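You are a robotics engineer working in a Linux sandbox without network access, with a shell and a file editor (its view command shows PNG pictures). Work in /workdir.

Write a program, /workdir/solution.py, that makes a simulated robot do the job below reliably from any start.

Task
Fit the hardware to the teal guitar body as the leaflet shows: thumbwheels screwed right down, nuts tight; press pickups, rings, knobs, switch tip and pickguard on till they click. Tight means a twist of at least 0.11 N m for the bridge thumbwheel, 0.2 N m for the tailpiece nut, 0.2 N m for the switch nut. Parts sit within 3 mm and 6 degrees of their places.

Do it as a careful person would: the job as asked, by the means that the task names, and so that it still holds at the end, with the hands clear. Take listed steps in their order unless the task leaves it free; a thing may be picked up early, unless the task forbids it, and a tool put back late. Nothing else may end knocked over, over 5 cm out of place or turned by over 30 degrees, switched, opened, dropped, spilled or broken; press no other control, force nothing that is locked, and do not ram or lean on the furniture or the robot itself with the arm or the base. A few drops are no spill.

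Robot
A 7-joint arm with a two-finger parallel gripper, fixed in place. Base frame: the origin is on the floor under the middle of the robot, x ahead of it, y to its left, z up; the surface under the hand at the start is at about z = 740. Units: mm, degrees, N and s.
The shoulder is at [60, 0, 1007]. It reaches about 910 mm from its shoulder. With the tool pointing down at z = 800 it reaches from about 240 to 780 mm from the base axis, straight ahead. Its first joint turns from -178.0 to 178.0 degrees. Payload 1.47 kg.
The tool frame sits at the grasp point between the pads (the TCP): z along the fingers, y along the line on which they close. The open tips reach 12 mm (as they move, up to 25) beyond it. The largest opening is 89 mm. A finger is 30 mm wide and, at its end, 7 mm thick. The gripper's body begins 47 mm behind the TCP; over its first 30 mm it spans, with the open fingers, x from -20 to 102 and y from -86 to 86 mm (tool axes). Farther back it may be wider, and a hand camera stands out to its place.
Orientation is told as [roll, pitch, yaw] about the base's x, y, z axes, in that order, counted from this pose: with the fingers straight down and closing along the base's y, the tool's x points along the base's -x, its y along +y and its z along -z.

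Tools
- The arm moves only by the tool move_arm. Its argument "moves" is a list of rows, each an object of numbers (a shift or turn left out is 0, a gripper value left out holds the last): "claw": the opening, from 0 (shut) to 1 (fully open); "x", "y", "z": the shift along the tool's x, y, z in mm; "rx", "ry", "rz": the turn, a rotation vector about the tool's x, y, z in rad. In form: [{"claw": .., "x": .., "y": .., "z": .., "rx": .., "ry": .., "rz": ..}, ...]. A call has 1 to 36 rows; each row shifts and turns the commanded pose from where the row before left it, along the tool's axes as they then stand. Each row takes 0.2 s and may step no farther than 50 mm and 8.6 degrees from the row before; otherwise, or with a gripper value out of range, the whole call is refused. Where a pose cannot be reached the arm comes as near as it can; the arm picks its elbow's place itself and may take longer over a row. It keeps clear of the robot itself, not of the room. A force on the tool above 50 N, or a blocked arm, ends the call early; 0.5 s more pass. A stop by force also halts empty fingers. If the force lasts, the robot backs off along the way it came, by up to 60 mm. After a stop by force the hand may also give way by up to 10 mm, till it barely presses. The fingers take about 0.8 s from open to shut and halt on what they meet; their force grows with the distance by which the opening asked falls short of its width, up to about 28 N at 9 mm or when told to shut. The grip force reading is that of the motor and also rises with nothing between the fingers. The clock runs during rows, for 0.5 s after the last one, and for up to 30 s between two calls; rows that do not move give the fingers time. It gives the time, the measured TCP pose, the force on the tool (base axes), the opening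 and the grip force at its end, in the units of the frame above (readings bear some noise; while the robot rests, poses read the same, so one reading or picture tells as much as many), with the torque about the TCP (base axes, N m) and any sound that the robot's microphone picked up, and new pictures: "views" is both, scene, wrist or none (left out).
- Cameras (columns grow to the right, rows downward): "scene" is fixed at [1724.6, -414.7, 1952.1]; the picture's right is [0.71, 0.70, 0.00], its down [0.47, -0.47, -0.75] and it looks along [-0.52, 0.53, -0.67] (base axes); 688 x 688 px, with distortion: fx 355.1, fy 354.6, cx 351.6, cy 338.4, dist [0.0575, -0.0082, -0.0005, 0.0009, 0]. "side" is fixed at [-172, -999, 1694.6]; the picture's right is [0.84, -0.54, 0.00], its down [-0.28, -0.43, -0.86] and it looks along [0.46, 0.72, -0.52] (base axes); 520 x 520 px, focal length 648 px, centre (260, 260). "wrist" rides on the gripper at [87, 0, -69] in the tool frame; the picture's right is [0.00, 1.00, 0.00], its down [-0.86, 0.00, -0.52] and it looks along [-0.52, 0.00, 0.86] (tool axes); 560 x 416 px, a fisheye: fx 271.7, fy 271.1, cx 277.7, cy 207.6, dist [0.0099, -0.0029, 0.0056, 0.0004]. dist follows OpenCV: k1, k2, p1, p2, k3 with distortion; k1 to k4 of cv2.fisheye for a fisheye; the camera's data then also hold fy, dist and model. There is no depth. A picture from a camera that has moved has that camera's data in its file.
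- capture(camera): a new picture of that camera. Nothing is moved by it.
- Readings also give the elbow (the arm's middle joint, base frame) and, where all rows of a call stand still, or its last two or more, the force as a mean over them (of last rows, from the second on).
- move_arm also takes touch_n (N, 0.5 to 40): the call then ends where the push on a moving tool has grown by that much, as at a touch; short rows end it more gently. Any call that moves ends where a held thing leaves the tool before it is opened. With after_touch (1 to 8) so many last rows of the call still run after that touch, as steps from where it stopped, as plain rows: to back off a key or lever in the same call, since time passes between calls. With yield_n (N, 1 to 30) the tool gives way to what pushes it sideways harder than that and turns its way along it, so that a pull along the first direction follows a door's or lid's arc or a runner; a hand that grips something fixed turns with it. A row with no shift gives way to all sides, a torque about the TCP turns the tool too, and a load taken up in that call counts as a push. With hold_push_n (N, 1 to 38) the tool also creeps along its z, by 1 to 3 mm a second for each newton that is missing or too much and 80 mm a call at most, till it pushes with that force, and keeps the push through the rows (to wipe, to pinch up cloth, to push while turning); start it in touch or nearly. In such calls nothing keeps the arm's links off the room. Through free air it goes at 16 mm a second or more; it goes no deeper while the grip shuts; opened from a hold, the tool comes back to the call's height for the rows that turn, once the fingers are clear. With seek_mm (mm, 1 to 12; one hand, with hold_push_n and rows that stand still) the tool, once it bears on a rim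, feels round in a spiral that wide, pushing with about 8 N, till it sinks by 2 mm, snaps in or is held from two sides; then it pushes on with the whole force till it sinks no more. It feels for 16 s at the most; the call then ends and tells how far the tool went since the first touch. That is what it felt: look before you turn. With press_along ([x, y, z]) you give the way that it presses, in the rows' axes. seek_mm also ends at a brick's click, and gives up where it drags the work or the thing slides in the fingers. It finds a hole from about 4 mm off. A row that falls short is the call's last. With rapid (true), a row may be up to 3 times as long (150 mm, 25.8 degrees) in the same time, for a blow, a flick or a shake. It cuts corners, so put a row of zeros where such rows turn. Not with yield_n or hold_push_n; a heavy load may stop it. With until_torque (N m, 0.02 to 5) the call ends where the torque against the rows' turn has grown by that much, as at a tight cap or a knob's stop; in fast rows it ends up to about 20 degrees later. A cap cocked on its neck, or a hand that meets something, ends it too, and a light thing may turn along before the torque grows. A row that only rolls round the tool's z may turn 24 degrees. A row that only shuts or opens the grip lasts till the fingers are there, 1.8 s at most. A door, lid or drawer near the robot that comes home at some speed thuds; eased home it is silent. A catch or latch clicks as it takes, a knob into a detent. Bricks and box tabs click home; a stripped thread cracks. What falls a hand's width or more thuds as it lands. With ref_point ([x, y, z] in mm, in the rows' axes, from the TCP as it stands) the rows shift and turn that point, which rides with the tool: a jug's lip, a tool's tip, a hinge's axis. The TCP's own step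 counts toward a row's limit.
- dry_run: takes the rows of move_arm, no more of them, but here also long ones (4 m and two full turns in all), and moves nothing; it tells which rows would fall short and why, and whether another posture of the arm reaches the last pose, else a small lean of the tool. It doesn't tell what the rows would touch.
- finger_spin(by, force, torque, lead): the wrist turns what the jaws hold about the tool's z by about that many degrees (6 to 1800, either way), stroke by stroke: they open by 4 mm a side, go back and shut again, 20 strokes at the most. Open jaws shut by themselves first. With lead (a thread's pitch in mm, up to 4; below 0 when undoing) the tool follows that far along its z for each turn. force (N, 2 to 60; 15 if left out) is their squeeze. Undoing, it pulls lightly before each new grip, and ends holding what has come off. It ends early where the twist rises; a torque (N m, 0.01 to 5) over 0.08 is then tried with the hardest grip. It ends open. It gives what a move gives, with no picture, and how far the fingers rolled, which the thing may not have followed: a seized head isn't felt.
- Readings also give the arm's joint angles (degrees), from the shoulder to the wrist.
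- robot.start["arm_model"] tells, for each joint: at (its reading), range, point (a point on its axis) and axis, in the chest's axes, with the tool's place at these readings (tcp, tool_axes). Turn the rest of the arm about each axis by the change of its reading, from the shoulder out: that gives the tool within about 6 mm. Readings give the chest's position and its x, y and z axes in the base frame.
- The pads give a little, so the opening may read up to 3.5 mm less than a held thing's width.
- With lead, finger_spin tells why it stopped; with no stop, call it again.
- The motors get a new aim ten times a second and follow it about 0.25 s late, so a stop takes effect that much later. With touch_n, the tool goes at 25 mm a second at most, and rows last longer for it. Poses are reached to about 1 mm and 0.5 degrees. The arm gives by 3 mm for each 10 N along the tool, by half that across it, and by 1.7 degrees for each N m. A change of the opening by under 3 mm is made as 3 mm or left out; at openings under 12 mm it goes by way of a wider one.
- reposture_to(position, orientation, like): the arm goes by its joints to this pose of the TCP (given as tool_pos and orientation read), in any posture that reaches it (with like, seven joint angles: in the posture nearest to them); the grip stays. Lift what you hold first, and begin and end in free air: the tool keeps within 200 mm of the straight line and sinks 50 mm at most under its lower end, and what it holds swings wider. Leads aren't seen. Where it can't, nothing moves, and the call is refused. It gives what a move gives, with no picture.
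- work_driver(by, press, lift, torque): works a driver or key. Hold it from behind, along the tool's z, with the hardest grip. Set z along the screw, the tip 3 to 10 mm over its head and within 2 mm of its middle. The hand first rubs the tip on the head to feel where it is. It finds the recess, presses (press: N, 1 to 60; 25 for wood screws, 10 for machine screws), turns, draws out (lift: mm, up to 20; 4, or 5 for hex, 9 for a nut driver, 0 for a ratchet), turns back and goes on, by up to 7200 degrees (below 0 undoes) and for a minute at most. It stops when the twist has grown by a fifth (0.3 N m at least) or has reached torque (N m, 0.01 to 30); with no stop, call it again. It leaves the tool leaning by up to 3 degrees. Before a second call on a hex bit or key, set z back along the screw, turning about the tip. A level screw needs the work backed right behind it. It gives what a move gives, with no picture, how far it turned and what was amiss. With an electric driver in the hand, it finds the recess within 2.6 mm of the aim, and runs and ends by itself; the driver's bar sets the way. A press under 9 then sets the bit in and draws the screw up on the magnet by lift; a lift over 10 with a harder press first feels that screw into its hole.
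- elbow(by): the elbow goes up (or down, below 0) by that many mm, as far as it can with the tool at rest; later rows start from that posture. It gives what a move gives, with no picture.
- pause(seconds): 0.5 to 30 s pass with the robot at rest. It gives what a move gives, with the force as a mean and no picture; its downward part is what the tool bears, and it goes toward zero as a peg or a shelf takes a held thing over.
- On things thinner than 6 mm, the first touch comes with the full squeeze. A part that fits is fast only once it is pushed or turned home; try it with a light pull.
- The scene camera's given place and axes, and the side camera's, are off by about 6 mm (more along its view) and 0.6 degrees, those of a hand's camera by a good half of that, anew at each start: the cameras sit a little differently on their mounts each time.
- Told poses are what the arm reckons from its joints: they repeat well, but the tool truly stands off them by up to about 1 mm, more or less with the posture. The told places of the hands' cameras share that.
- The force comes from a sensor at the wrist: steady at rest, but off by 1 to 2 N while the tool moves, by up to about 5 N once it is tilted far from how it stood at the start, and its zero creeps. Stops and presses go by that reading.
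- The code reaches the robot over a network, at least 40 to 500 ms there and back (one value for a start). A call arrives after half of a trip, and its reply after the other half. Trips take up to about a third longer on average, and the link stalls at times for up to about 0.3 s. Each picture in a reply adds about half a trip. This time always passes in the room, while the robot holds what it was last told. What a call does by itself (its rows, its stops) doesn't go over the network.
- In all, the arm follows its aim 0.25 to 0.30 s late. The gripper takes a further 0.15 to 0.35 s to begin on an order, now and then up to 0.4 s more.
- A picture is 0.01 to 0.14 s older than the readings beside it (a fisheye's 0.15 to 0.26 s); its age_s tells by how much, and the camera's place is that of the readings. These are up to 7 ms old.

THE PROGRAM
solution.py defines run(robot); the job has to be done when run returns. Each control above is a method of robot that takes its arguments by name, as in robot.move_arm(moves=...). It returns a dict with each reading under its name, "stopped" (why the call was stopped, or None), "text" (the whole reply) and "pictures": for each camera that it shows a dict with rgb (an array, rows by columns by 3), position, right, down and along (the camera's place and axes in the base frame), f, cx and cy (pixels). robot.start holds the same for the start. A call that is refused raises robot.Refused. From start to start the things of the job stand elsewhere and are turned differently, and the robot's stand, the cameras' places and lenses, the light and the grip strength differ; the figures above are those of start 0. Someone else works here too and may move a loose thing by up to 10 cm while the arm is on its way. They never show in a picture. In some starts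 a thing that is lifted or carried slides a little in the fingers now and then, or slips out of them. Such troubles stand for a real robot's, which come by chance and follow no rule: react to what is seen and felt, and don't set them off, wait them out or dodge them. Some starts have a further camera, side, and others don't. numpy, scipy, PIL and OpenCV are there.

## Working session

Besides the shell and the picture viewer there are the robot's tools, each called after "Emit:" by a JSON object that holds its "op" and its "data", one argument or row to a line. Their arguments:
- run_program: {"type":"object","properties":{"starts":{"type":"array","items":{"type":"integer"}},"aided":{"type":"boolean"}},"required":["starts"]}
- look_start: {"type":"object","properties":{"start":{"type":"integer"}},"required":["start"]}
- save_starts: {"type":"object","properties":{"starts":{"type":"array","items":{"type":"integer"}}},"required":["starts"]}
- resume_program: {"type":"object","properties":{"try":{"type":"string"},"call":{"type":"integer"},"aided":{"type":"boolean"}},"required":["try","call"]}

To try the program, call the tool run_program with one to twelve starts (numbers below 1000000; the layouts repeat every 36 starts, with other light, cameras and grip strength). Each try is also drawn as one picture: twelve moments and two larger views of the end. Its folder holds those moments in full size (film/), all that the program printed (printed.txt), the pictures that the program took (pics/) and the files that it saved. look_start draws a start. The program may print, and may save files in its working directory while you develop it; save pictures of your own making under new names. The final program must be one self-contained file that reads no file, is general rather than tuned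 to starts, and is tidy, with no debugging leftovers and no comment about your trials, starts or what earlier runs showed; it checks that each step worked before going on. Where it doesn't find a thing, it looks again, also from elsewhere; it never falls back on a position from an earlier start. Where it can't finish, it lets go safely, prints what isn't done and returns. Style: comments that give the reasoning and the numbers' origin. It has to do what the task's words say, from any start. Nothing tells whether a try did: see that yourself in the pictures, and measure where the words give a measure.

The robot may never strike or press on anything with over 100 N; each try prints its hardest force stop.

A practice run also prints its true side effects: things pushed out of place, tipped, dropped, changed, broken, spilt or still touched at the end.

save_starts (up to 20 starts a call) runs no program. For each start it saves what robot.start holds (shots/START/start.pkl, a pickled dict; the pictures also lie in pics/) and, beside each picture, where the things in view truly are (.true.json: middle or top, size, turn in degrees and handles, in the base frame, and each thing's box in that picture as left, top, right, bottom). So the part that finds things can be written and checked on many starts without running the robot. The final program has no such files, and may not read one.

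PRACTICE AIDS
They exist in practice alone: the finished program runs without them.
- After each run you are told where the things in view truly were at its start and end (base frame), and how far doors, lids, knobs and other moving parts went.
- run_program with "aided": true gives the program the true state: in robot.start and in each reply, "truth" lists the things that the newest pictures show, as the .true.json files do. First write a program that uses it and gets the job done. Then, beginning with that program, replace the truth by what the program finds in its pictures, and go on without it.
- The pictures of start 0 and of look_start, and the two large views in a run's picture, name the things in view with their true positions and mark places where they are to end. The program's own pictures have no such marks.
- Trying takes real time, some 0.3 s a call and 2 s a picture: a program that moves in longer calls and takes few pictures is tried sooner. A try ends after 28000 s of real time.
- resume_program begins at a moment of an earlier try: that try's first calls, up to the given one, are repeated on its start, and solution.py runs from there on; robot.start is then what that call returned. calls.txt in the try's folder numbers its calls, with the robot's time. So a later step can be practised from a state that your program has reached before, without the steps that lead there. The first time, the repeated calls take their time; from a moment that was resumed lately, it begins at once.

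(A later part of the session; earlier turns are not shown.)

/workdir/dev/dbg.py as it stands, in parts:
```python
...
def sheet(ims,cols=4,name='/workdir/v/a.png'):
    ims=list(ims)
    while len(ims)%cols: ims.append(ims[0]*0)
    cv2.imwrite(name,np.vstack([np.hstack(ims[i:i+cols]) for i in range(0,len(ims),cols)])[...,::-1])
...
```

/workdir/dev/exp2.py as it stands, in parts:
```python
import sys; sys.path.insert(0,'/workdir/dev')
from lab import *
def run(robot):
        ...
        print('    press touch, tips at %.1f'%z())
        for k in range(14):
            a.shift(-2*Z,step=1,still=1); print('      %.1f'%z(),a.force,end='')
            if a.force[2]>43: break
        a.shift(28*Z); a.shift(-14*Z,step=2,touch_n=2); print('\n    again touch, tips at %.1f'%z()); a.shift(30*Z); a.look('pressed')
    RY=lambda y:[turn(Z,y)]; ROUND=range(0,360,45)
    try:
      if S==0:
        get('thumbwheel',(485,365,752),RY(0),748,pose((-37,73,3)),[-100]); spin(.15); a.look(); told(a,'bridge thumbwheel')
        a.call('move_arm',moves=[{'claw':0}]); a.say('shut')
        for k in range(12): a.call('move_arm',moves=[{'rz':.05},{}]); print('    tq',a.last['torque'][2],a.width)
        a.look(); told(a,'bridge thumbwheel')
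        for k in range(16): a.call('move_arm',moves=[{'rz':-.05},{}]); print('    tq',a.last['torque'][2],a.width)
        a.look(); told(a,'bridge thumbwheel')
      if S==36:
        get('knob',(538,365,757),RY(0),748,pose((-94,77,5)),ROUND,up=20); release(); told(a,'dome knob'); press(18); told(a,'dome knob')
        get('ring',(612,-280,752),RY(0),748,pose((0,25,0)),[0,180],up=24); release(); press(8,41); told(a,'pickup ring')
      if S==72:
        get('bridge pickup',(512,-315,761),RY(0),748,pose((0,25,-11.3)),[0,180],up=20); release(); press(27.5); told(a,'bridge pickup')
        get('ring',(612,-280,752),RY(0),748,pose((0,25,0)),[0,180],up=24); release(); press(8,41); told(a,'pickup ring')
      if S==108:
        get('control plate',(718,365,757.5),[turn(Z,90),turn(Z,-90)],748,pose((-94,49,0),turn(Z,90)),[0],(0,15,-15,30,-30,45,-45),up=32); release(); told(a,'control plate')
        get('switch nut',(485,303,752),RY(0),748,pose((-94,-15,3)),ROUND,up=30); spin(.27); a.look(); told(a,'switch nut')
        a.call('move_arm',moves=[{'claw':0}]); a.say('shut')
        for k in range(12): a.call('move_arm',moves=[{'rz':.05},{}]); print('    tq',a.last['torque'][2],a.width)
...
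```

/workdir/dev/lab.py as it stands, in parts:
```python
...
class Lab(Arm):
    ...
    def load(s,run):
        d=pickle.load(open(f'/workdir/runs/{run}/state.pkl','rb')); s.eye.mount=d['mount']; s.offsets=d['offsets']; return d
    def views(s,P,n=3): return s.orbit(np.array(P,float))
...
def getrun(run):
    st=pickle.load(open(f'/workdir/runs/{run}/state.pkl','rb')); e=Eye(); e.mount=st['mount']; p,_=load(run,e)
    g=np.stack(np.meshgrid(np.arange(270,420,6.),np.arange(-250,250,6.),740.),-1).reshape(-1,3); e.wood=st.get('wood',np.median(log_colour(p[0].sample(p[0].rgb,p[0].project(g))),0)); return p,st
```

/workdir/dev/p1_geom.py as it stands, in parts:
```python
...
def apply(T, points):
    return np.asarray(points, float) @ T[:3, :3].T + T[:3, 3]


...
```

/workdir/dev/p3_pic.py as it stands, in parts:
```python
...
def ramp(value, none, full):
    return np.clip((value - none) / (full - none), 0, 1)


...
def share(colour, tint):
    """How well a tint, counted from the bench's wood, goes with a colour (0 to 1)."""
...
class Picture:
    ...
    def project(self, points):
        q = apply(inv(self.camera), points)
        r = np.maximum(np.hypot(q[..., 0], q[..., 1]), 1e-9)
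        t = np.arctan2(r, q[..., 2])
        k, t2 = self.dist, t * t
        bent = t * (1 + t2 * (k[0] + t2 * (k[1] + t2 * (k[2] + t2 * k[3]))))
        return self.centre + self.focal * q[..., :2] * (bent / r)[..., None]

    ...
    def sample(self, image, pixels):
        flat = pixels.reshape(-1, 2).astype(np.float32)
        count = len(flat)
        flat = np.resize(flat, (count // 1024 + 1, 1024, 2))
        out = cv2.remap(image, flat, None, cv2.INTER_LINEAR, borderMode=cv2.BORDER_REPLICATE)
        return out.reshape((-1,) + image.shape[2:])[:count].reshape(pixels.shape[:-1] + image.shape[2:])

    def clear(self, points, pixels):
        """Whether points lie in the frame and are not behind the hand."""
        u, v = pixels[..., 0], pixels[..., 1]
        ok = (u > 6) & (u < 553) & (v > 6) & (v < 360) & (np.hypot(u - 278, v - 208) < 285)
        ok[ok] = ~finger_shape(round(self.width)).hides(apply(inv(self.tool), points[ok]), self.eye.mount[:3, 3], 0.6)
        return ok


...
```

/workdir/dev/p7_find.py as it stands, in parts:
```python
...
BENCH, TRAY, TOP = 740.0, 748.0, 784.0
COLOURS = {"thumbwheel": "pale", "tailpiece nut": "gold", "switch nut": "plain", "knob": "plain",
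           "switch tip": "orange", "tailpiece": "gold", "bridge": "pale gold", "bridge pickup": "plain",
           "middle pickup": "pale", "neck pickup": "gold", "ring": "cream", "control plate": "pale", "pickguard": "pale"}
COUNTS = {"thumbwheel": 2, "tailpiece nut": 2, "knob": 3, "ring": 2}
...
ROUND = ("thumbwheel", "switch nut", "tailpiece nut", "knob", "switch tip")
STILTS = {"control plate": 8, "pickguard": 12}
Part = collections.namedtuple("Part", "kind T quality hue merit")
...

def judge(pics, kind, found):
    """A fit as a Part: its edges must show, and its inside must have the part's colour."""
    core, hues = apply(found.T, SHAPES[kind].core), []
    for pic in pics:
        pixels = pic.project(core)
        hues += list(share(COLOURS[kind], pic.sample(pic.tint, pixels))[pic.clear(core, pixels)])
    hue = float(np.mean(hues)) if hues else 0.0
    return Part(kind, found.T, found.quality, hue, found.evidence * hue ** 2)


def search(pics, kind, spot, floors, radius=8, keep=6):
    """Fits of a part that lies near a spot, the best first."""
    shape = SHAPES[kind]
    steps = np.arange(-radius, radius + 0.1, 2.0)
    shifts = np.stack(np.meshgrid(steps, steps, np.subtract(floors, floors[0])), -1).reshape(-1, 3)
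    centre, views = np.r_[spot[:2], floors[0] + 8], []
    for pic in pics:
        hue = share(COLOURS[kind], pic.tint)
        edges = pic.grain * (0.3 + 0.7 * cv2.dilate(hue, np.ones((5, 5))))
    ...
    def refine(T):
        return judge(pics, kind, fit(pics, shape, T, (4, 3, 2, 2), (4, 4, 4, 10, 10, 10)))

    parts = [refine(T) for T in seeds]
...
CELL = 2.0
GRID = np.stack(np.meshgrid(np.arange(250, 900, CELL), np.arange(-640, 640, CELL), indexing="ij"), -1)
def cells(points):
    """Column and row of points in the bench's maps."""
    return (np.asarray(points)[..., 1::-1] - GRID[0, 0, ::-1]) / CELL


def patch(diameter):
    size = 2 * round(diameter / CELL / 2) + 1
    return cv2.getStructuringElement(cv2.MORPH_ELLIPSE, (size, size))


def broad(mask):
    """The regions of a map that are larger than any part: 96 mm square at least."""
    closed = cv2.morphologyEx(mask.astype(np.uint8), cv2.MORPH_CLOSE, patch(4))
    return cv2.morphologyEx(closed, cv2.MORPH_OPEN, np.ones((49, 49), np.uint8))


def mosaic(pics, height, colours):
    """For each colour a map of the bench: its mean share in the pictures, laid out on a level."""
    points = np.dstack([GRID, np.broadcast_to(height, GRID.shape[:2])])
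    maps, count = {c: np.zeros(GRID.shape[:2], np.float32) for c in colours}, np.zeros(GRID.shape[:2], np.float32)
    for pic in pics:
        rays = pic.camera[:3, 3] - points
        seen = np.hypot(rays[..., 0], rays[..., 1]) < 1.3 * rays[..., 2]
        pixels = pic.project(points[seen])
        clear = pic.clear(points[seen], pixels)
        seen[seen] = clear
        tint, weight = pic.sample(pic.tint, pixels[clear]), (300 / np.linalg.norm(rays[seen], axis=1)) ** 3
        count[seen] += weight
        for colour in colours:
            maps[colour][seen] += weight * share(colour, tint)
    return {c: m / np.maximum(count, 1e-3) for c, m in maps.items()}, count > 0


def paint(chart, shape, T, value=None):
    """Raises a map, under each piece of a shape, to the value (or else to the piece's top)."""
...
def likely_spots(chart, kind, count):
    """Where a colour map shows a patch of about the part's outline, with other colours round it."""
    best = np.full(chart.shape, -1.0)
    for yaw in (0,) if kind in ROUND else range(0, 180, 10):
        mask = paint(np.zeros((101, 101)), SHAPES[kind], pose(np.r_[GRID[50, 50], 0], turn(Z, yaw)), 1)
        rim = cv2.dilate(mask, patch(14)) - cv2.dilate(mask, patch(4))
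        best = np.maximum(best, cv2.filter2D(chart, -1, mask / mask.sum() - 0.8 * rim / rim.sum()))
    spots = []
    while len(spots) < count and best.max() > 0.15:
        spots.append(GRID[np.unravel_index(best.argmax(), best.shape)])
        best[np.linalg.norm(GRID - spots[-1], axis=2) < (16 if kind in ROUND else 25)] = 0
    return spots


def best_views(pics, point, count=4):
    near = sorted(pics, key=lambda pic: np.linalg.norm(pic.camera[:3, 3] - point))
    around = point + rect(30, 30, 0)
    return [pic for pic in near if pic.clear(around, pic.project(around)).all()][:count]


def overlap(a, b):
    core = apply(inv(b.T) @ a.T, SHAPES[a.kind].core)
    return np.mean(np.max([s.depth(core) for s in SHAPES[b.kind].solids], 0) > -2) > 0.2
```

View /workdir/v/a.png

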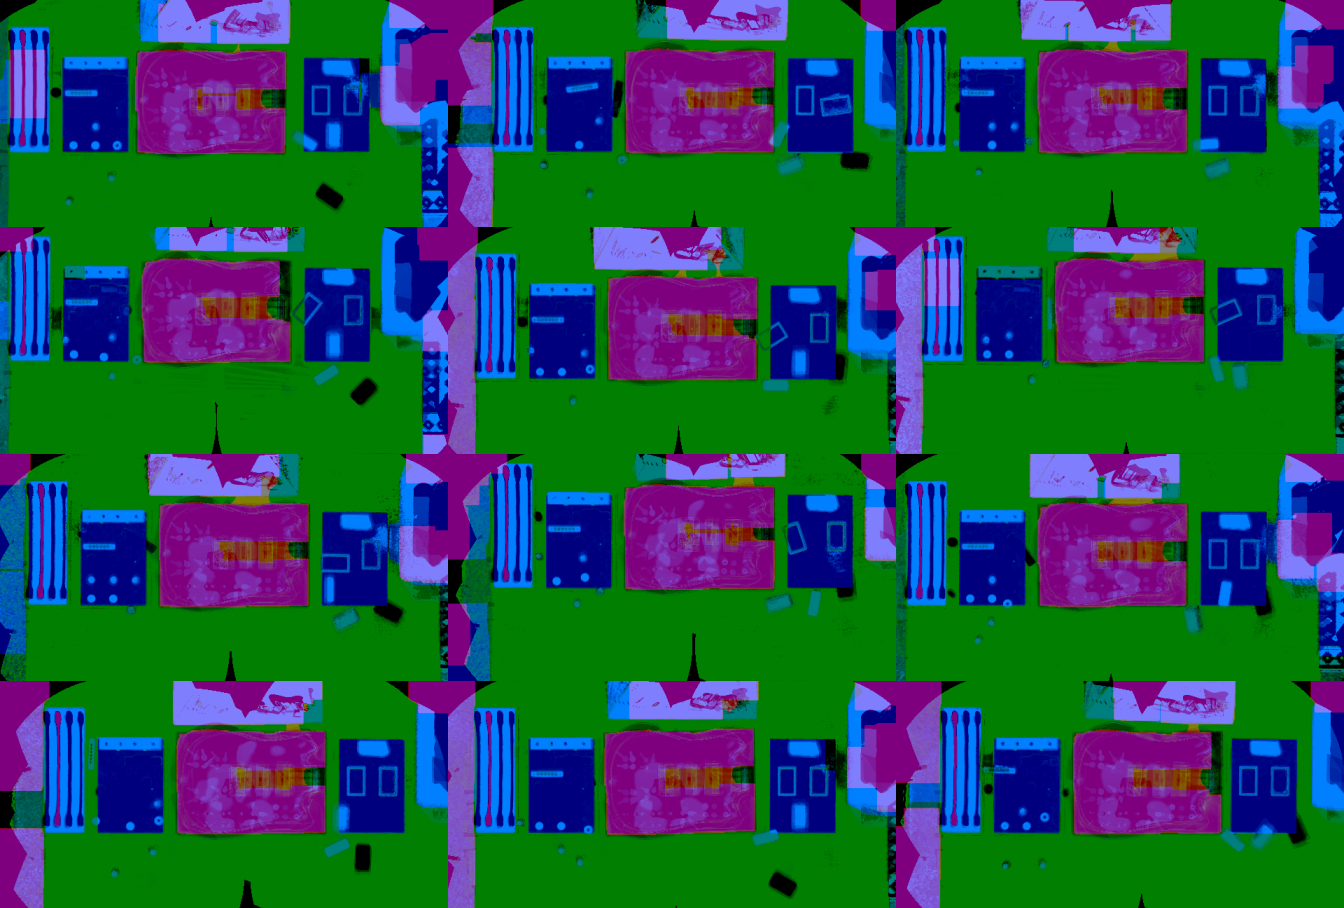

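```bash
cd /workdir/dev; python - <<'EOF'
s=open('p7_find.py').read()
old=s[s.index('def judge('):s.index('def search(')]
s=s.replace(old,'''def judge(pics, kind, found, floors=None):
    """A fit as a Part: its edges must show, its inside must have the part's colour, and it must rest on a floor."""
    core, hues, darkest = apply(found.T, SHAPES[kind].core), [], 1.0
    for pic in pics:
        pixels = pic.project(core)
        tint = pic.sample(pic.tint, pixels)[pic.clear(core, pixels)]
        if len(tint):
            hues += list(share(COLOURS[kind], tint))
            darkest = min(darkest, np.percentile(tint[:, 2], 25))
    hue = float(np.mean(hues)) if hues else 0.0
    if COLOURS[kind] == "plain":
        # Black parts mirror the lamp and may look grey, but not from all sides.
        hue *= 0.6 + 0.4 * ramp(darkest, -0.6, -1.3)
    merit = found.evidence * hue ** 2
    if floors is not None:
        foot = apply(found.T, SHAPES[kind].points)[:, 2].min()
        merit *= 0.2 + 0.8 * ramp(max(min(floors) - foot, foot - max(floors)), 5, 2)
    return Part(kind, found.T, found.quality, hue, merit)


''').replace("(4, 4, 4, 10, 10, 10)))\n","(4, 4, 4, 10, 10, 10)), floors)\n")
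s+='''

# Large parts are told first and wiped from the maps; parts that look alike compete in one round.
ROUNDS = (("control plate", "pickguard", "neck pickup", "ring"), ("tailpiece", "bridge pickup", "middle pickup", "bridge"), ROUND)


def identify(pics, maps, free, wanted):
    """Finds up to wanted[kind] parts in the cells that are free."""
    parts = []
    for kinds in ROUNDS:
        rivals = []
        for kind in (k for k in kinds if wanted.get(k)):
            for spot in likely_spots(maps[COLOURS[kind]] * free, kind, 8 if COLOURS[kind] != "gold" and kind in ROUND else wanted[kind] + 2):
                views = best_views(pics, np.r_[spot, TRAY])
                if len(views) > 1:
                    rivals.append(search(views, kind, spot, np.array([BENCH, BENCH + 4, TRAY]) + STILTS.get(kind, 0), keep=3)[0])
        for part in sorted(rivals, key=lambda part: -part.merit * part.quality ** 2):
            if (part.quality > 0.42 and part.hue > 0.4 and sum(p.kind == part.kind for p in parts) < wanted[part.kind]
                    and not any(overlap(part, p) or overlap(p, part) for p in parts)):
                parts.append(part)
                free = free * (1 - cv2.dilate(paint(np.zeros(free.shape), SHAPES[part.kind], part.T, 1), patch(4)))
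    return parts, rivals
'''
open('p7_find.py','w').write(s)
EOF
cat > /tmp/t9.py <<'EOF'
import os; os.environ['OMP_NUM_THREADS']=os.environ['OPENBLAS_NUM_THREADS']='1'
import sys; sys.path.insert(0,'/workdir/dev')
from lab import *
from p7_find import *
cv2.setNumThreads(1)
K={'guitar bridge':'bridge','bridge thumbwheel':'thumbwheel','pickup ring':'ring','dome knob':'knob'}
def one(run):
    pics,st=getrun(run); P=[p for p in pics if p.tag in('survey','cal')]; t0=time.time(); B=st['B']
    maps,seen=mosaic(P,752.,set(COLOURS.values())|{'wood','teal','felt'}); t1=time.time()
    body=cv2.morphologyEx((maps['teal']>.5).astype('uint8'),cv2.MORPH_CLOSE,patch(70))
    raised=broad((maps['wood']<.5)|(maps['felt']>.2)|(maps['cream']>.6))
    felt=cv2.dilate(cv2.morphologyEx((maps['felt']>.5).astype('uint8'),cv2.MORPH_OPEN,patch(20)),patch(80))
    free=1-(cv2.dilate(raised,patch(4))&(1-felt)|body)
    out,riv=identify(P,maps,free,{k:COUNTS.get(k,1) for k in SHAPES}); txt=''
    mid=lambda c:apply(c.T,SHAPES[c.kind].middle)
    same=lambda c,t:K.get(t['name'],t['name'])==c.kind and np.linalg.norm(mid(c)-t['centre'])<(15 if t.get('fake') else 6)
    for c in out:
        true=any(same(c,t) for t in st['things'])
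        if (not true and c.kind!='knob') or c.quality<.52 or c.hue<.55: txt+=f' | {c.kind} {mid(c).round()} q {c.quality:.2f} hue {c.hue:.2f} m {c.merit:.0f} {true}'
    miss=[(t['name'],t['centre']) for t in st['things'][1:] if not any(same(c,t) for c in out)]
    print(run,len(out),'missed',miss,'t %.0f'%(time.time()-t1),txt,flush=True)
    return dict(run=run,parts=[tuple(o) for o in out],maps={k:(v*255).astype('uint8') for k,v in maps.items()},seen=seen,B=B,raised=raised,things=st['things'])
if __name__=='__main__':
    import multiprocessing as mp,glob
    R=mp.Pool(2).map(one,sorted(os.path.basename(r) for g in sys.argv[1:] for r in glob.glob('/workdir/runs/'+g)),1); pickle.dump(R,open('/tmp/survey.pkl','wb'))
EOF
time python /tmp/t9.py '015_*'
```

```text
015_start361 18 missed [('dome knob', [427.0, 367.0, 749.0])] t 18  | knob [801.  21. 753.] q 0.42 hue 0.59 m 8 False | knob [860.  20. 761.] q 0.47 hue 0.57 m 4 False
015_start360 18 missed [] t 19 
015_start362 18 missed [] t 19  | neck pickup [ 511. -387.  761.] q 0.50 hue 0.92 m 166 True | middle pickup [ 487. -247.  757.] q 0.49 hue 0.99 m 141 True | knob [538. 364. 759.] q 0.51 hue 0.86 m 35 False
015_start363 17 missed [('control plate', [768.0, 365.0, 757.0]), ('bridge pickup', [562.0, -315.0, 761.0])] t 18  | control plate [769. 382. 755.] q 0.61 hue 0.93 m 190 False | knob [ 851. -188.  757.] q 0.46 hue 0.61 m 11 False
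015_start364 16 missed [('dome knob', [545.0, 402.0, 757.0])] t 17  | knob [ 788. -105.  751.] q 0.48 hue 0.58 m 10 False
015_start365 17 missed [('bridge pickup', [472.0, -345.0, 753.0]), ('switch nut', [509.0, 208.0, 749.0]), ('dome knob', [588.0, 315.0, 757.0])] t 18  | knob [ 840. -182.  762.] q 0.48 hue 0.63 m 12 False | knob [837. 136. 755.] q 0.46 hue 0.59 m 10 False | switch nut [ 892. -176.  758.] q 0.45 hue 0.58 m 6 False
015_start366 18 missed [] t 18  | middle pickup [ 512. -304.  763.] q 0.47 hue 1.00 m 147 True
015_start367 18 missed [('tailpiece nut', [718.0, 377.0, 752.0]), ('dome knob', [606.0, 378.0, 751.0])] t 18  | neck pickup [ 527. -491.  762.] q 0.50 hue 0.93 m 173 True | tailpiece nut [720. 383. 752.] q 0.64 hue 0.78 m 27 False | knob [873.  37. 752.] q 0.47 hue 0.57 m 6 False
015_start368 18 missed [] t 20 
015_start369 16 missed [('bridge pickup', [507.0, -340.0, 761.0])] t 18  | neck pickup [ 395. -398.  754.] q 0.51 hue 1.00 m 226 True
015_start371 16 missed [('guitar bridge', [643.0, 342.0, 755.0]), ('bridge pickup', [457.0, -408.0, 761.0]), ('dome knob', [370.0, 324.0, 749.0])] t 20  | knob [642. 309. 749.] q 0.47 hue 0.78 m 18 False
015_start370 18 missed [('dome knob', [494.0, 432.0, 751.0])] t 20  | knob [ 800. -162.  763.] q 0.49 hue 0.69 m 16 False
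real	1m57.084s
user	3m50.733s
sys	0m0.730s
```

```bash
cd /workdir/dev; python - <<'EOF'
s=open('/tmp/t9.py').read()
s=s.replace("    miss=[(t['name'],t['centre']) for","    miss=[(t['name'],t['centre'],'free %d'%free[tuple(cells(t['centre']).astype(int)[::-1])],[f'{c.kind} q{c.quality:.2f} h{c.hue:.2f} m{c.merit:.0f}' for c in ALL if np.linalg.norm(mid(c)-t['centre'])<12]) for")
s=s.replace("def one(run):\n","import p7_find\nALL=[]; _s=p7_find.search\ndef s2(*a,**k):\n    r=_s(*a,**k); ALL.append(r[0]); return r\np7_find.search=s2\ndef one(run):\n    ALL.clear()\n").replace("raised=raised,","raised=raised,free=free,")
open('/tmp/t9.py','w').write(s)
EOF
python /tmp/t9.py '015_start36[1359]' '015_start37[01]' | cut -c1-330; cat > /tmp/t10.py <<'EOF'
import sys; sys.path.insert(0,'/workdir/dev')
from lab import *
R=pickle.load(open('/tmp/survey.pkl','rb')); ims=[]
for r in R[:6]:
    m=r['maps']; im=np.dstack([(1-r['free'])*120,m['plain'],m['plain']])[::-1,::-1]; ims.append(cv2.resize(im,None,fx=.8,fy=.8,interpolation=cv2.INTER_AREA))
sheet(ims,3)
EOF
python /tmp/t10.py
```

```text
015_start363 17 missed [('control plate', [768.0, 365.0, 757.0], 'free 1', []), ('bridge pickup', [562.0, -315.0, 761.0], 'free 1', [])] t 20  | control plate [769. 382. 755.] q 0.61 hue 0.93 m 190 False | knob [ 851. -188.  757.] q 0.46 hue 0.61 m 11 False
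015_start361 18 missed [('dome knob', [427.0, 367.0, 749.0], 'free 1', [])] t 20  | knob [801.  21. 753.] q 0.42 hue 0.59 m 8 False | knob [860.  20. 761.] q 0.47 hue 0.57 m 4 False
015_start369 16 missed [('bridge pickup', [507.0, -340.0, 761.0], 'free 1', [])] t 19  | neck pickup [ 395. -398.  754.] q 0.51 hue 1.00 m 226 True
015_start365 17 missed [('bridge pickup', [472.0, -345.0, 753.0], 'free 1', []), ('switch nut', [509.0, 208.0, 749.0], 'free 1', []), ('dome knob', [588.0, 315.0, 757.0], 'free 1', [])] t 20  | knob [ 840. -182.  762.] q 0.48 hue 0.63 m 12 False | knob [837. 136. 755.] q 0.46 hue 0.59 m 10 False | switch nut [ 892. -176.  758.] 
015_start370 18 missed [('dome knob', [494.0, 432.0, 751.0], 'free 1', [])] t 20  | knob [ 800. -162.  763.] q 0.49 hue 0.69 m 16 False
015_start371 16 missed [('guitar bridge', [643.0, 342.0, 755.0], 'free 1', []), ('bridge pickup', [457.0, -408.0, 761.0], 'free 1', []), ('dome knob', [370.0, 324.0, 749.0], 'free 1', [])] t 20  | knob [642. 309. 749.] q 0.47 hue 0.78 m 18 False
```

View /workdir/v/a.png

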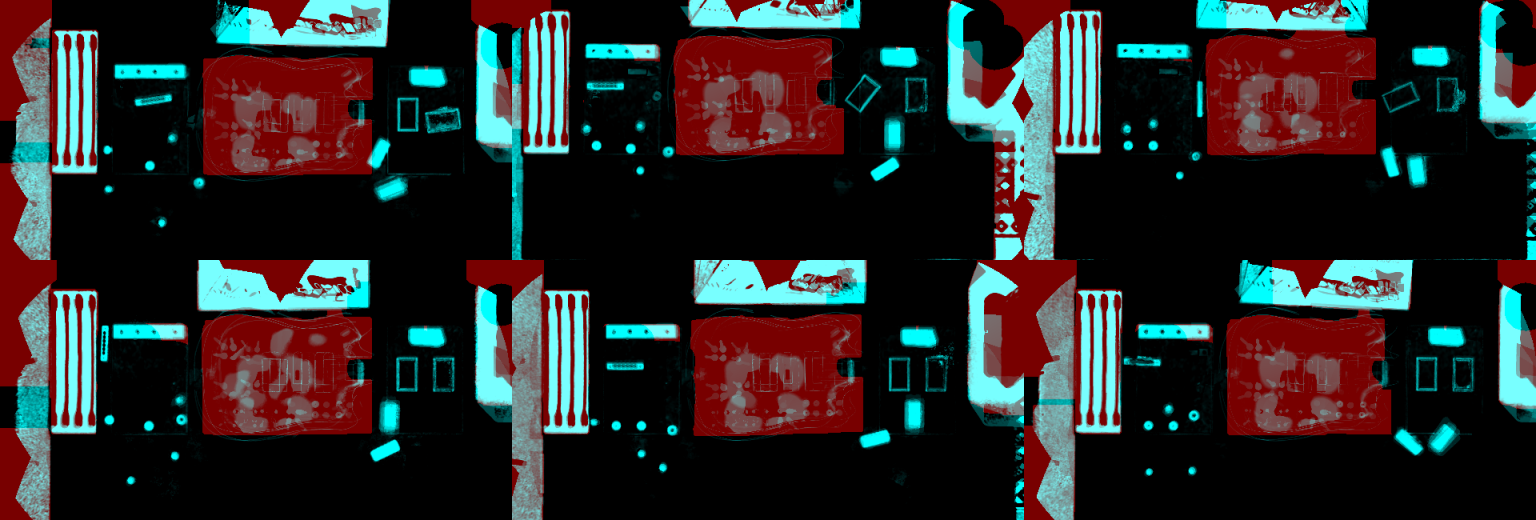

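```bash
cd /workdir/dev; python - <<'EOF'
s=open('p7_find.py').read()
old=s[s.index('def broad('):s.index('def mosaic(')]
s=s.replace(old,'''def opened(mask, kernel):
    return cv2.morphologyEx(cv2.morphologyEx(mask.astype(np.uint8), cv2.MORPH_CLOSE, patch(4)), cv2.MORPH_OPEN, kernel)


def regions(mask):
    labels, count = ndimage.label(mask)
    return [labels == k + 1 for k in range(count)]


def zones(maps):
    """Two maps: what stands above the bench (trays, mat), and where loose parts are looked for."""
    raised = opened((maps["wood"] < 0.5) | (maps["felt"] > 0.2) | (maps["cream"] > 0.6), np.ones((49, 49), np.uint8))
    felt = opened(maps["felt"] > 0.5, patch(20))
    taken = cv2.morphologyEx((maps["teal"] > 0.5).astype(np.uint8), cv2.MORPH_CLOSE, patch(70))
    for region in regions(raised):
        if felt[region].mean() < 0.4:
            taken |= cv2.dilate(region.astype(np.uint8), patch(4)) & (1 - cv2.dilate(felt, patch(80)))
    for region in regions(opened(maps["plain"] > 0.5, patch(12))):
        if region.sum() * CELL ** 2 > 11000:
            taken |= cv2.dilate(opened(ndimage.binary_fill_holes(region), patch(32)), patch(20))
    return raised, (1 - taken) * (GRID[..., 0] < 820)


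''').replace('8 if COLOURS[kind] != "gold" and kind in ROUND else wanted[kind] + 2','wanted[kind] + (7 if kind in ROUND else 4)')
s=s.replace("best.max() > 0.15","best.max() > 0.18")
open('p7_find.py','w').write(s)
s=open('/tmp/t9.py').read()
a=s.index("    body=cv2.morph"); b=s.index("    out,riv=")
s=s[:a]+"    raised,free=zones(maps)\n"+s[b:]
open('/tmp/t9.py','w').write(s)
EOF
time python /tmp/t9.py '015_*' '014_start41' '014_start[4579][469]' '014_start123'| cut -c1-330
```

```text
014_start41 18 missed [] t 34 
014_start123 18 missed [] t 35 
014_start46 18 missed [] t 34 
014_start56 18 missed [('switch tip', [585.0, 207.0, 746.0], 'free 1', ['tailpiece nut q0.47 h0.65 m13', 'switch tip q0.67 h0.57 m15'])] t 34  | switch tip [796. 555. 753.] q 0.64 hue 1.00 m 19 False
014_start74 18 missed [] t 31  | switch nut [495. 260. 749.] q 0.75 hue 0.54 m 28 True
014_start99 18 missed [] t 33 
015_start360 18 missed [] t 34 
015_start361 18 missed [] t 33 
015_start362 18 missed [] t 28  | neck pickup [ 511. -387.  761.] q 0.50 hue 0.92 m 166 True | middle pickup [ 487. -247.  757.] q 0.49 hue 0.99 m 141 True | knob [538. 364. 759.] q 0.51 hue 0.86 m 35 False
015_start363 18 missed [] t 28 
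015_start364 18 missed [] t 26 
015_start365 18 missed [] t 26 
015_start366 18 missed [] t 26  | middle pickup [ 512. -304.  763.] q 0.47 hue 1.00 m 147 True
015_start367 18 missed [('tailpiece nut', [718.0, 377.0, 752.0], 'free 1', ['tailpiece nut q0.64 h0.78 m27', 'switch tip q0.44 h0.44 m3', 'switch tip q0.39 h0.40 m2'])] t 28  | neck pickup [ 527. -491.  762.] q 0.50 hue 0.93 m 173 True | tailpiece nut [720. 383. 752.] q 0.64 hue 0.78 m 27 False
015_start368 18 missed [] t 28 
015_start369 18 missed [] t 26  | neck pickup [ 395. -398.  754.] q 0.51 hue 1.00 m 226 True | knob [549. 191. 757.] q 0.52 hue 0.81 m 34 False
015_start370 18 missed [] t 24 
015_start371 18 missed [] t 26 
real	4m36.049s
user	9m1.627s
sys	0m1.133s
```

```bash
cd /workdir/runs; cut -c1-420 013_start144/log.txt | tail -12; echo; grep -h -E "spin|seek|touch" 01[0-3]*/log.txt 0{08,09,10}*/printed.txt 2>/dev/null| grep -o -E "(stopped|heard|felt|note)[^|]*" | sed -E 's/[0-9.]+/N/g' | sort | uniq -c | sort -rn | head -20 | cut -c1-300; grep -h spin 012_start0/log.txt | cut -c1-600
```

```text
   put [ 399.26  -59.9   739.62    0.02   -0.1  -179.78]
switch tip [399.51 -58.42 740.91   0.69  -0.27   1.72] q 0.58 next 0.00
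plan switch tip 24 cost 0.43 lean 0 bite 15.0 H [  0.     0.    25.48 180.     0.    90.  ]
#56 gripped switch tip t=93 p=[398.85 -58.87 766.08] F=[0.06 0.37 0.03] M=[-0.04  0.    0.01] w=11.8 g=28.3 
   in hand [ 0.04 -0.2  -0.13 -2.25  0.21 -0.01] q 0.62 F [-0.25  0.17  0.35]
   body moved [ 0.43 -0.66  0.05 -0.05 -0.08  0.  ] q 0.73 in hand [ 0.1  -0.09 -0.15 -1.44  0.04 -0.  ] q 0.58
    touch part in body [-94.31 -15.31  26.95  -0.05  -0.28  -0.05] F [-0.4  0.   0.5]
    truth [([519.0, 26.0, 821.0], -109.0, 2)]
    press touch, tips at 41.9
      41.6 [-0.3 -0.1  2.8]      41.3 [ 0.  -0.1  4.6]      41.2 [-0.2 -0.1  6.8]      41.1 [-2.  -1.1 10.8]      41.0 [-3.5 -1.2 14.6]      40.9 [-4.6 -0.3 17.9]      40.6 [-5.7 -1.  21.8]      40.6 [-6.3 -1.1 23.4]      40.4 [-7.6 -1.2 26.8]      40.2 [-10.3  -1.3  31. ]      40.2 [-12.7  -1.5  35.2]      40.2 [-14.7  -1.7  39.1]      40.1 [-16.7  -1.8  43.1]
    again touch, tips at 40.8
    truth [([519.0, 25.0, 815.0], -109.0, 1)]

      5 stopped: the twist at the wrist rose to the torque asked for
      2 stopped: the grip shut on nothing
      1 stopped in row N: it sank and bears again, or is held from two sides; the commanded pose is now the measured one
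#38 finger_spin t=87 p=[577.5  113.45 829.39] F=[-0.3   1.46  0.11] M=[-0.03 -0.01  0.01] w=4.3 g=26.5 fingers rolled: 240.0 | strokes: 2 | stopped: the grip shut on nothing
#38 spin t=87 p=[577.5  113.45 829.39] F=[-0.3   1.46  0.11] M=[-0.03 -0.01  0.01] w=4.3 g=26.5 fingers rolled: 240.0 | strokes: 2 | stopped: the grip shut on nothing
#39 spin t=148 p=[576.8  113.35 829.39] F=[-0.1   0.15  0.2 ] M=[-0.02 -0.05 -0.01] w=12.7 g=0.1 fingers rolled: 674.0 | strokes: 7
#40 spin t=211 p=[576.8  113.75 828.89] F=[ 0.03 -0.03  0.01] M=[ 0.03  0.01 -0.01] w=12.7 g=0.0 fingers rolled: 940.0 | strokes: 6
```

```bash
cd /workdir; ls dev; wc -l dev/*.py; cat dev/p1_geom.py dev/p2_shape.py
```

```text
__pycache__
cam.py
core0.py
dbg.py
exp2.py
lab.py
mock.py
p1_geom.py
p2_shape.py
p3_pic.py
p4_parts.py
p5_arm.py
p6_grasp.py
p7_find.py
   35 dev/cam.py
   75 dev/core0.py
   68 dev/dbg.py
   72 dev/exp2.py
   82 dev/lab.py
   28 dev/mock.py
   64 dev/p1_geom.py
   96 dev/p2_shape.py
  196 dev/p3_pic.py
   53 dev/p4_parts.py
  193 dev/p5_arm.py
   85 dev/p6_grasp.py
  213 dev/p7_find.py
 1260 total
import collections
import functools

import numpy as np
import cv2
from scipy import ndimage
from scipy.spatial import ConvexHull
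from scipy.spatial.transform import Rotation

X, Y, Z = np.eye(3)


def turn(axis, degrees):
    """Rotation matrix about a unit axis."""
    return cv2.Rodrigues(np.radians(degrees) * np.asarray(axis, float))[0]


def rotvec(R):
    return Rotation.from_matrix(R).as_rotvec()


def pose(p=(0, 0, 0), R=np.eye(3)):
    T = np.eye(4)
    T[:3, :3], T[:3, 3] = R, p
    return T


def inv(T):
    return pose(-T[:3, :3].T @ T[:3, 3], T[:3, :3].T)


def apply(T, points):
    return np.asarray(points, float) @ T[:3, :3].T + T[:3, 3]


def shifted(T, by):
    """The pose moved by a vector of the base frame."""
    return pose(T[:3, 3] + by, T[:3, :3])


def unit(v):
    return v / np.maximum(np.linalg.norm(v, axis=-1, keepdims=True), 1e-9)


def angle(a, b):
    return float(np.degrees(np.arccos(np.clip(unit(a) @ unit(b), -1, 1))))


def align(a, b):
    """The smallest rotation that takes direction a to direction b."""
    axis = np.cross(a, b)
    if np.linalg.norm(axis) < 1e-6:
        axis = np.cross(a, X if abs(a[0]) < 0.7 else Y)
    return turn(unit(axis), angle(a, b))


def nudged(T, step):
    """The pose shifted by step[:3] and turned about its own origin by step[3:] (rad)."""
    return pose(T[:3, 3] + step[:3], cv2.Rodrigues(np.array(step[3:6], float))[0] @ T[:3, :3])


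def gap(A, B):
    """Distance (mm) and angle (degrees) between two poses."""
    return np.linalg.norm(A[:3, 3] - B[:3, 3]), np.degrees(np.linalg.norm(rotvec(A[:3, :3].T @ B[:3, :3])))
from p1_geom import *


def ring_of(radius, z, at=(0, 0), n=32):
    a = np.arange(n) * 2 * np.pi / n
    return np.c_[at[0] + radius * np.cos(a), at[1] + radius * np.sin(a), np.full(n, z)]


def rect(w, l, z, at=(0, 0), cut=0.0):
    """Corners of a w by l rectangle at height z; `cut` chamfers them."""
    a, b = w / 2, l / 2
    half = [(a, cut - b), (a, b - cut), (a - cut, b), (cut - a, b)] if cut else [(a, -b), (a, b)]
    xy = np.r_[half, -np.array(half)] + at
    return np.c_[xy, np.full(len(xy), z)]


def block(w, l, z0, z1, at=(0, 0), cut=0.0):
    return np.r_[rect(w, l, z0, at, cut), rect(w, l, z1, at, cut)]


def rod(diameter, z0, z1, at=(0, 0)):
    return np.r_[ring_of(diameter / 2, z0, at), ring_of(diameter / 2, z1, at)]


class Solid:
    """A convex piece, kept as its corners, face planes and edges."""

    def __init__(self, corners):
        hull = ConvexHull(corners)
        self.corners = corners[hull.vertices]
        self.planes = np.unique(hull.equations.round(5), axis=0)
        self.middle = (corners.min(0) + corners.max(0)) / 2
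        self.radius = np.linalg.norm(corners - self.middle, axis=1).max()
        self.edges = []
        normals = hull.equations[:, :3]
        for i, (face, neighbours) in enumerate(zip(hull.simplices, hull.neighbors)):
            for k, j in enumerate(neighbours):
                if j > i and normals[i] @ normals[j] < 0.9999:
                    a, b = corners[np.delete(face, k)]
                    self.edges.append((a, b, normals[i], normals[j]))

    def depth(self, points):
        """How far points lie inside (below 0: about that far outside)."""
        return -(points @ self.planes[:, :3].T + self.planes[:, 3]).max(-1)

    def hides(self, points, eye, margin=-0.15):
        """Whether the piece, grown by `margin`, lies between the points and the eye."""
        rays = eye - points
        t = np.clip(((self.middle - points) * rays).sum(1) / (rays * rays).sum(1), 0, 1)
        near = np.linalg.norm(points + t[:, None] * rays - self.middle, axis=1) < self.radius + 2 * abs(margin)
        height = points[near] @ self.planes[:, :3].T + self.planes[:, 3] - margin
        rate = rays[near] @ self.planes[:, :3].T
        cross = -height / np.where(np.abs(rate) < 1e-9, 1e-9, rate)
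        enter = np.where(rate < -1e-9, cross, 0).max(1)
        leave = np.where(rate < -1e-9, 1, cross).min(1)
        near[near] = np.maximum(enter, 0) < np.minimum(leave, 1)
        return near


class Shape:
    """A rigid thing: convex pieces, and outlines drawn on its faces (holes, dots, rims)."""

    def __init__(self, pieces=(), marks=(), step=2.0):
        self.solids = [Solid(np.asarray(p, float)) for p in pieces]
        edges = [e + (e[2] @ e[3] < 0.85,) for s in self.solids for e in s.edges]
        for line, normal in marks:
            edges += [(a, b, normal, normal, True) for a, b in zip(line, np.roll(line, -1, 0))]
        rows = []
        for a, b, n1, n2, sharp in edges:
            length = np.linalg.norm(b - a)
            count = max(1, round(length / step))
            for k in range(count):
                rows.append(np.r_[a + (b - a) * (k + 0.5) / count, (b - a) / count, n1, n2, sharp])
        rows = np.array(rows)
        self.points, self.spans, self.side1, self.side2 = np.split(rows[:, :12], 4, axis=1)
        self.sharp = rows[:, 12] > 0
        low, high = self.points.min(0), self.points.max(0)
        self.middle = (low + high) / 2
        inside = np.random.default_rng(0).uniform(low, high, (1000, 3))
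        self.core = inside[np.max([s.depth(inside) for s in self.solids], 0) > 0.8][:60]

    def hides(self, points, eye, margin=-0.15):
        hidden = np.zeros(len(points), bool)
        for solid in self.solids:
            hidden |= solid.hides(points, eye, margin)
        return hidden

    def facing(self, eye):
        """Indices of the edge samples that face the eye: creases, marks and the silhouette."""
        rays = unit(eye - self.points)
        f1, f2 = (rays * self.side1).sum(1), (rays * self.side2).sum(1)
        return np.flatnonzero(np.where(self.sharp, np.maximum(f1, f2) > 0.1, f1 * f2 < 0))

    def seen_from(self, eye):
        index = self.facing(eye)
        return index[~self.hides(self.points[index], eye)]
```

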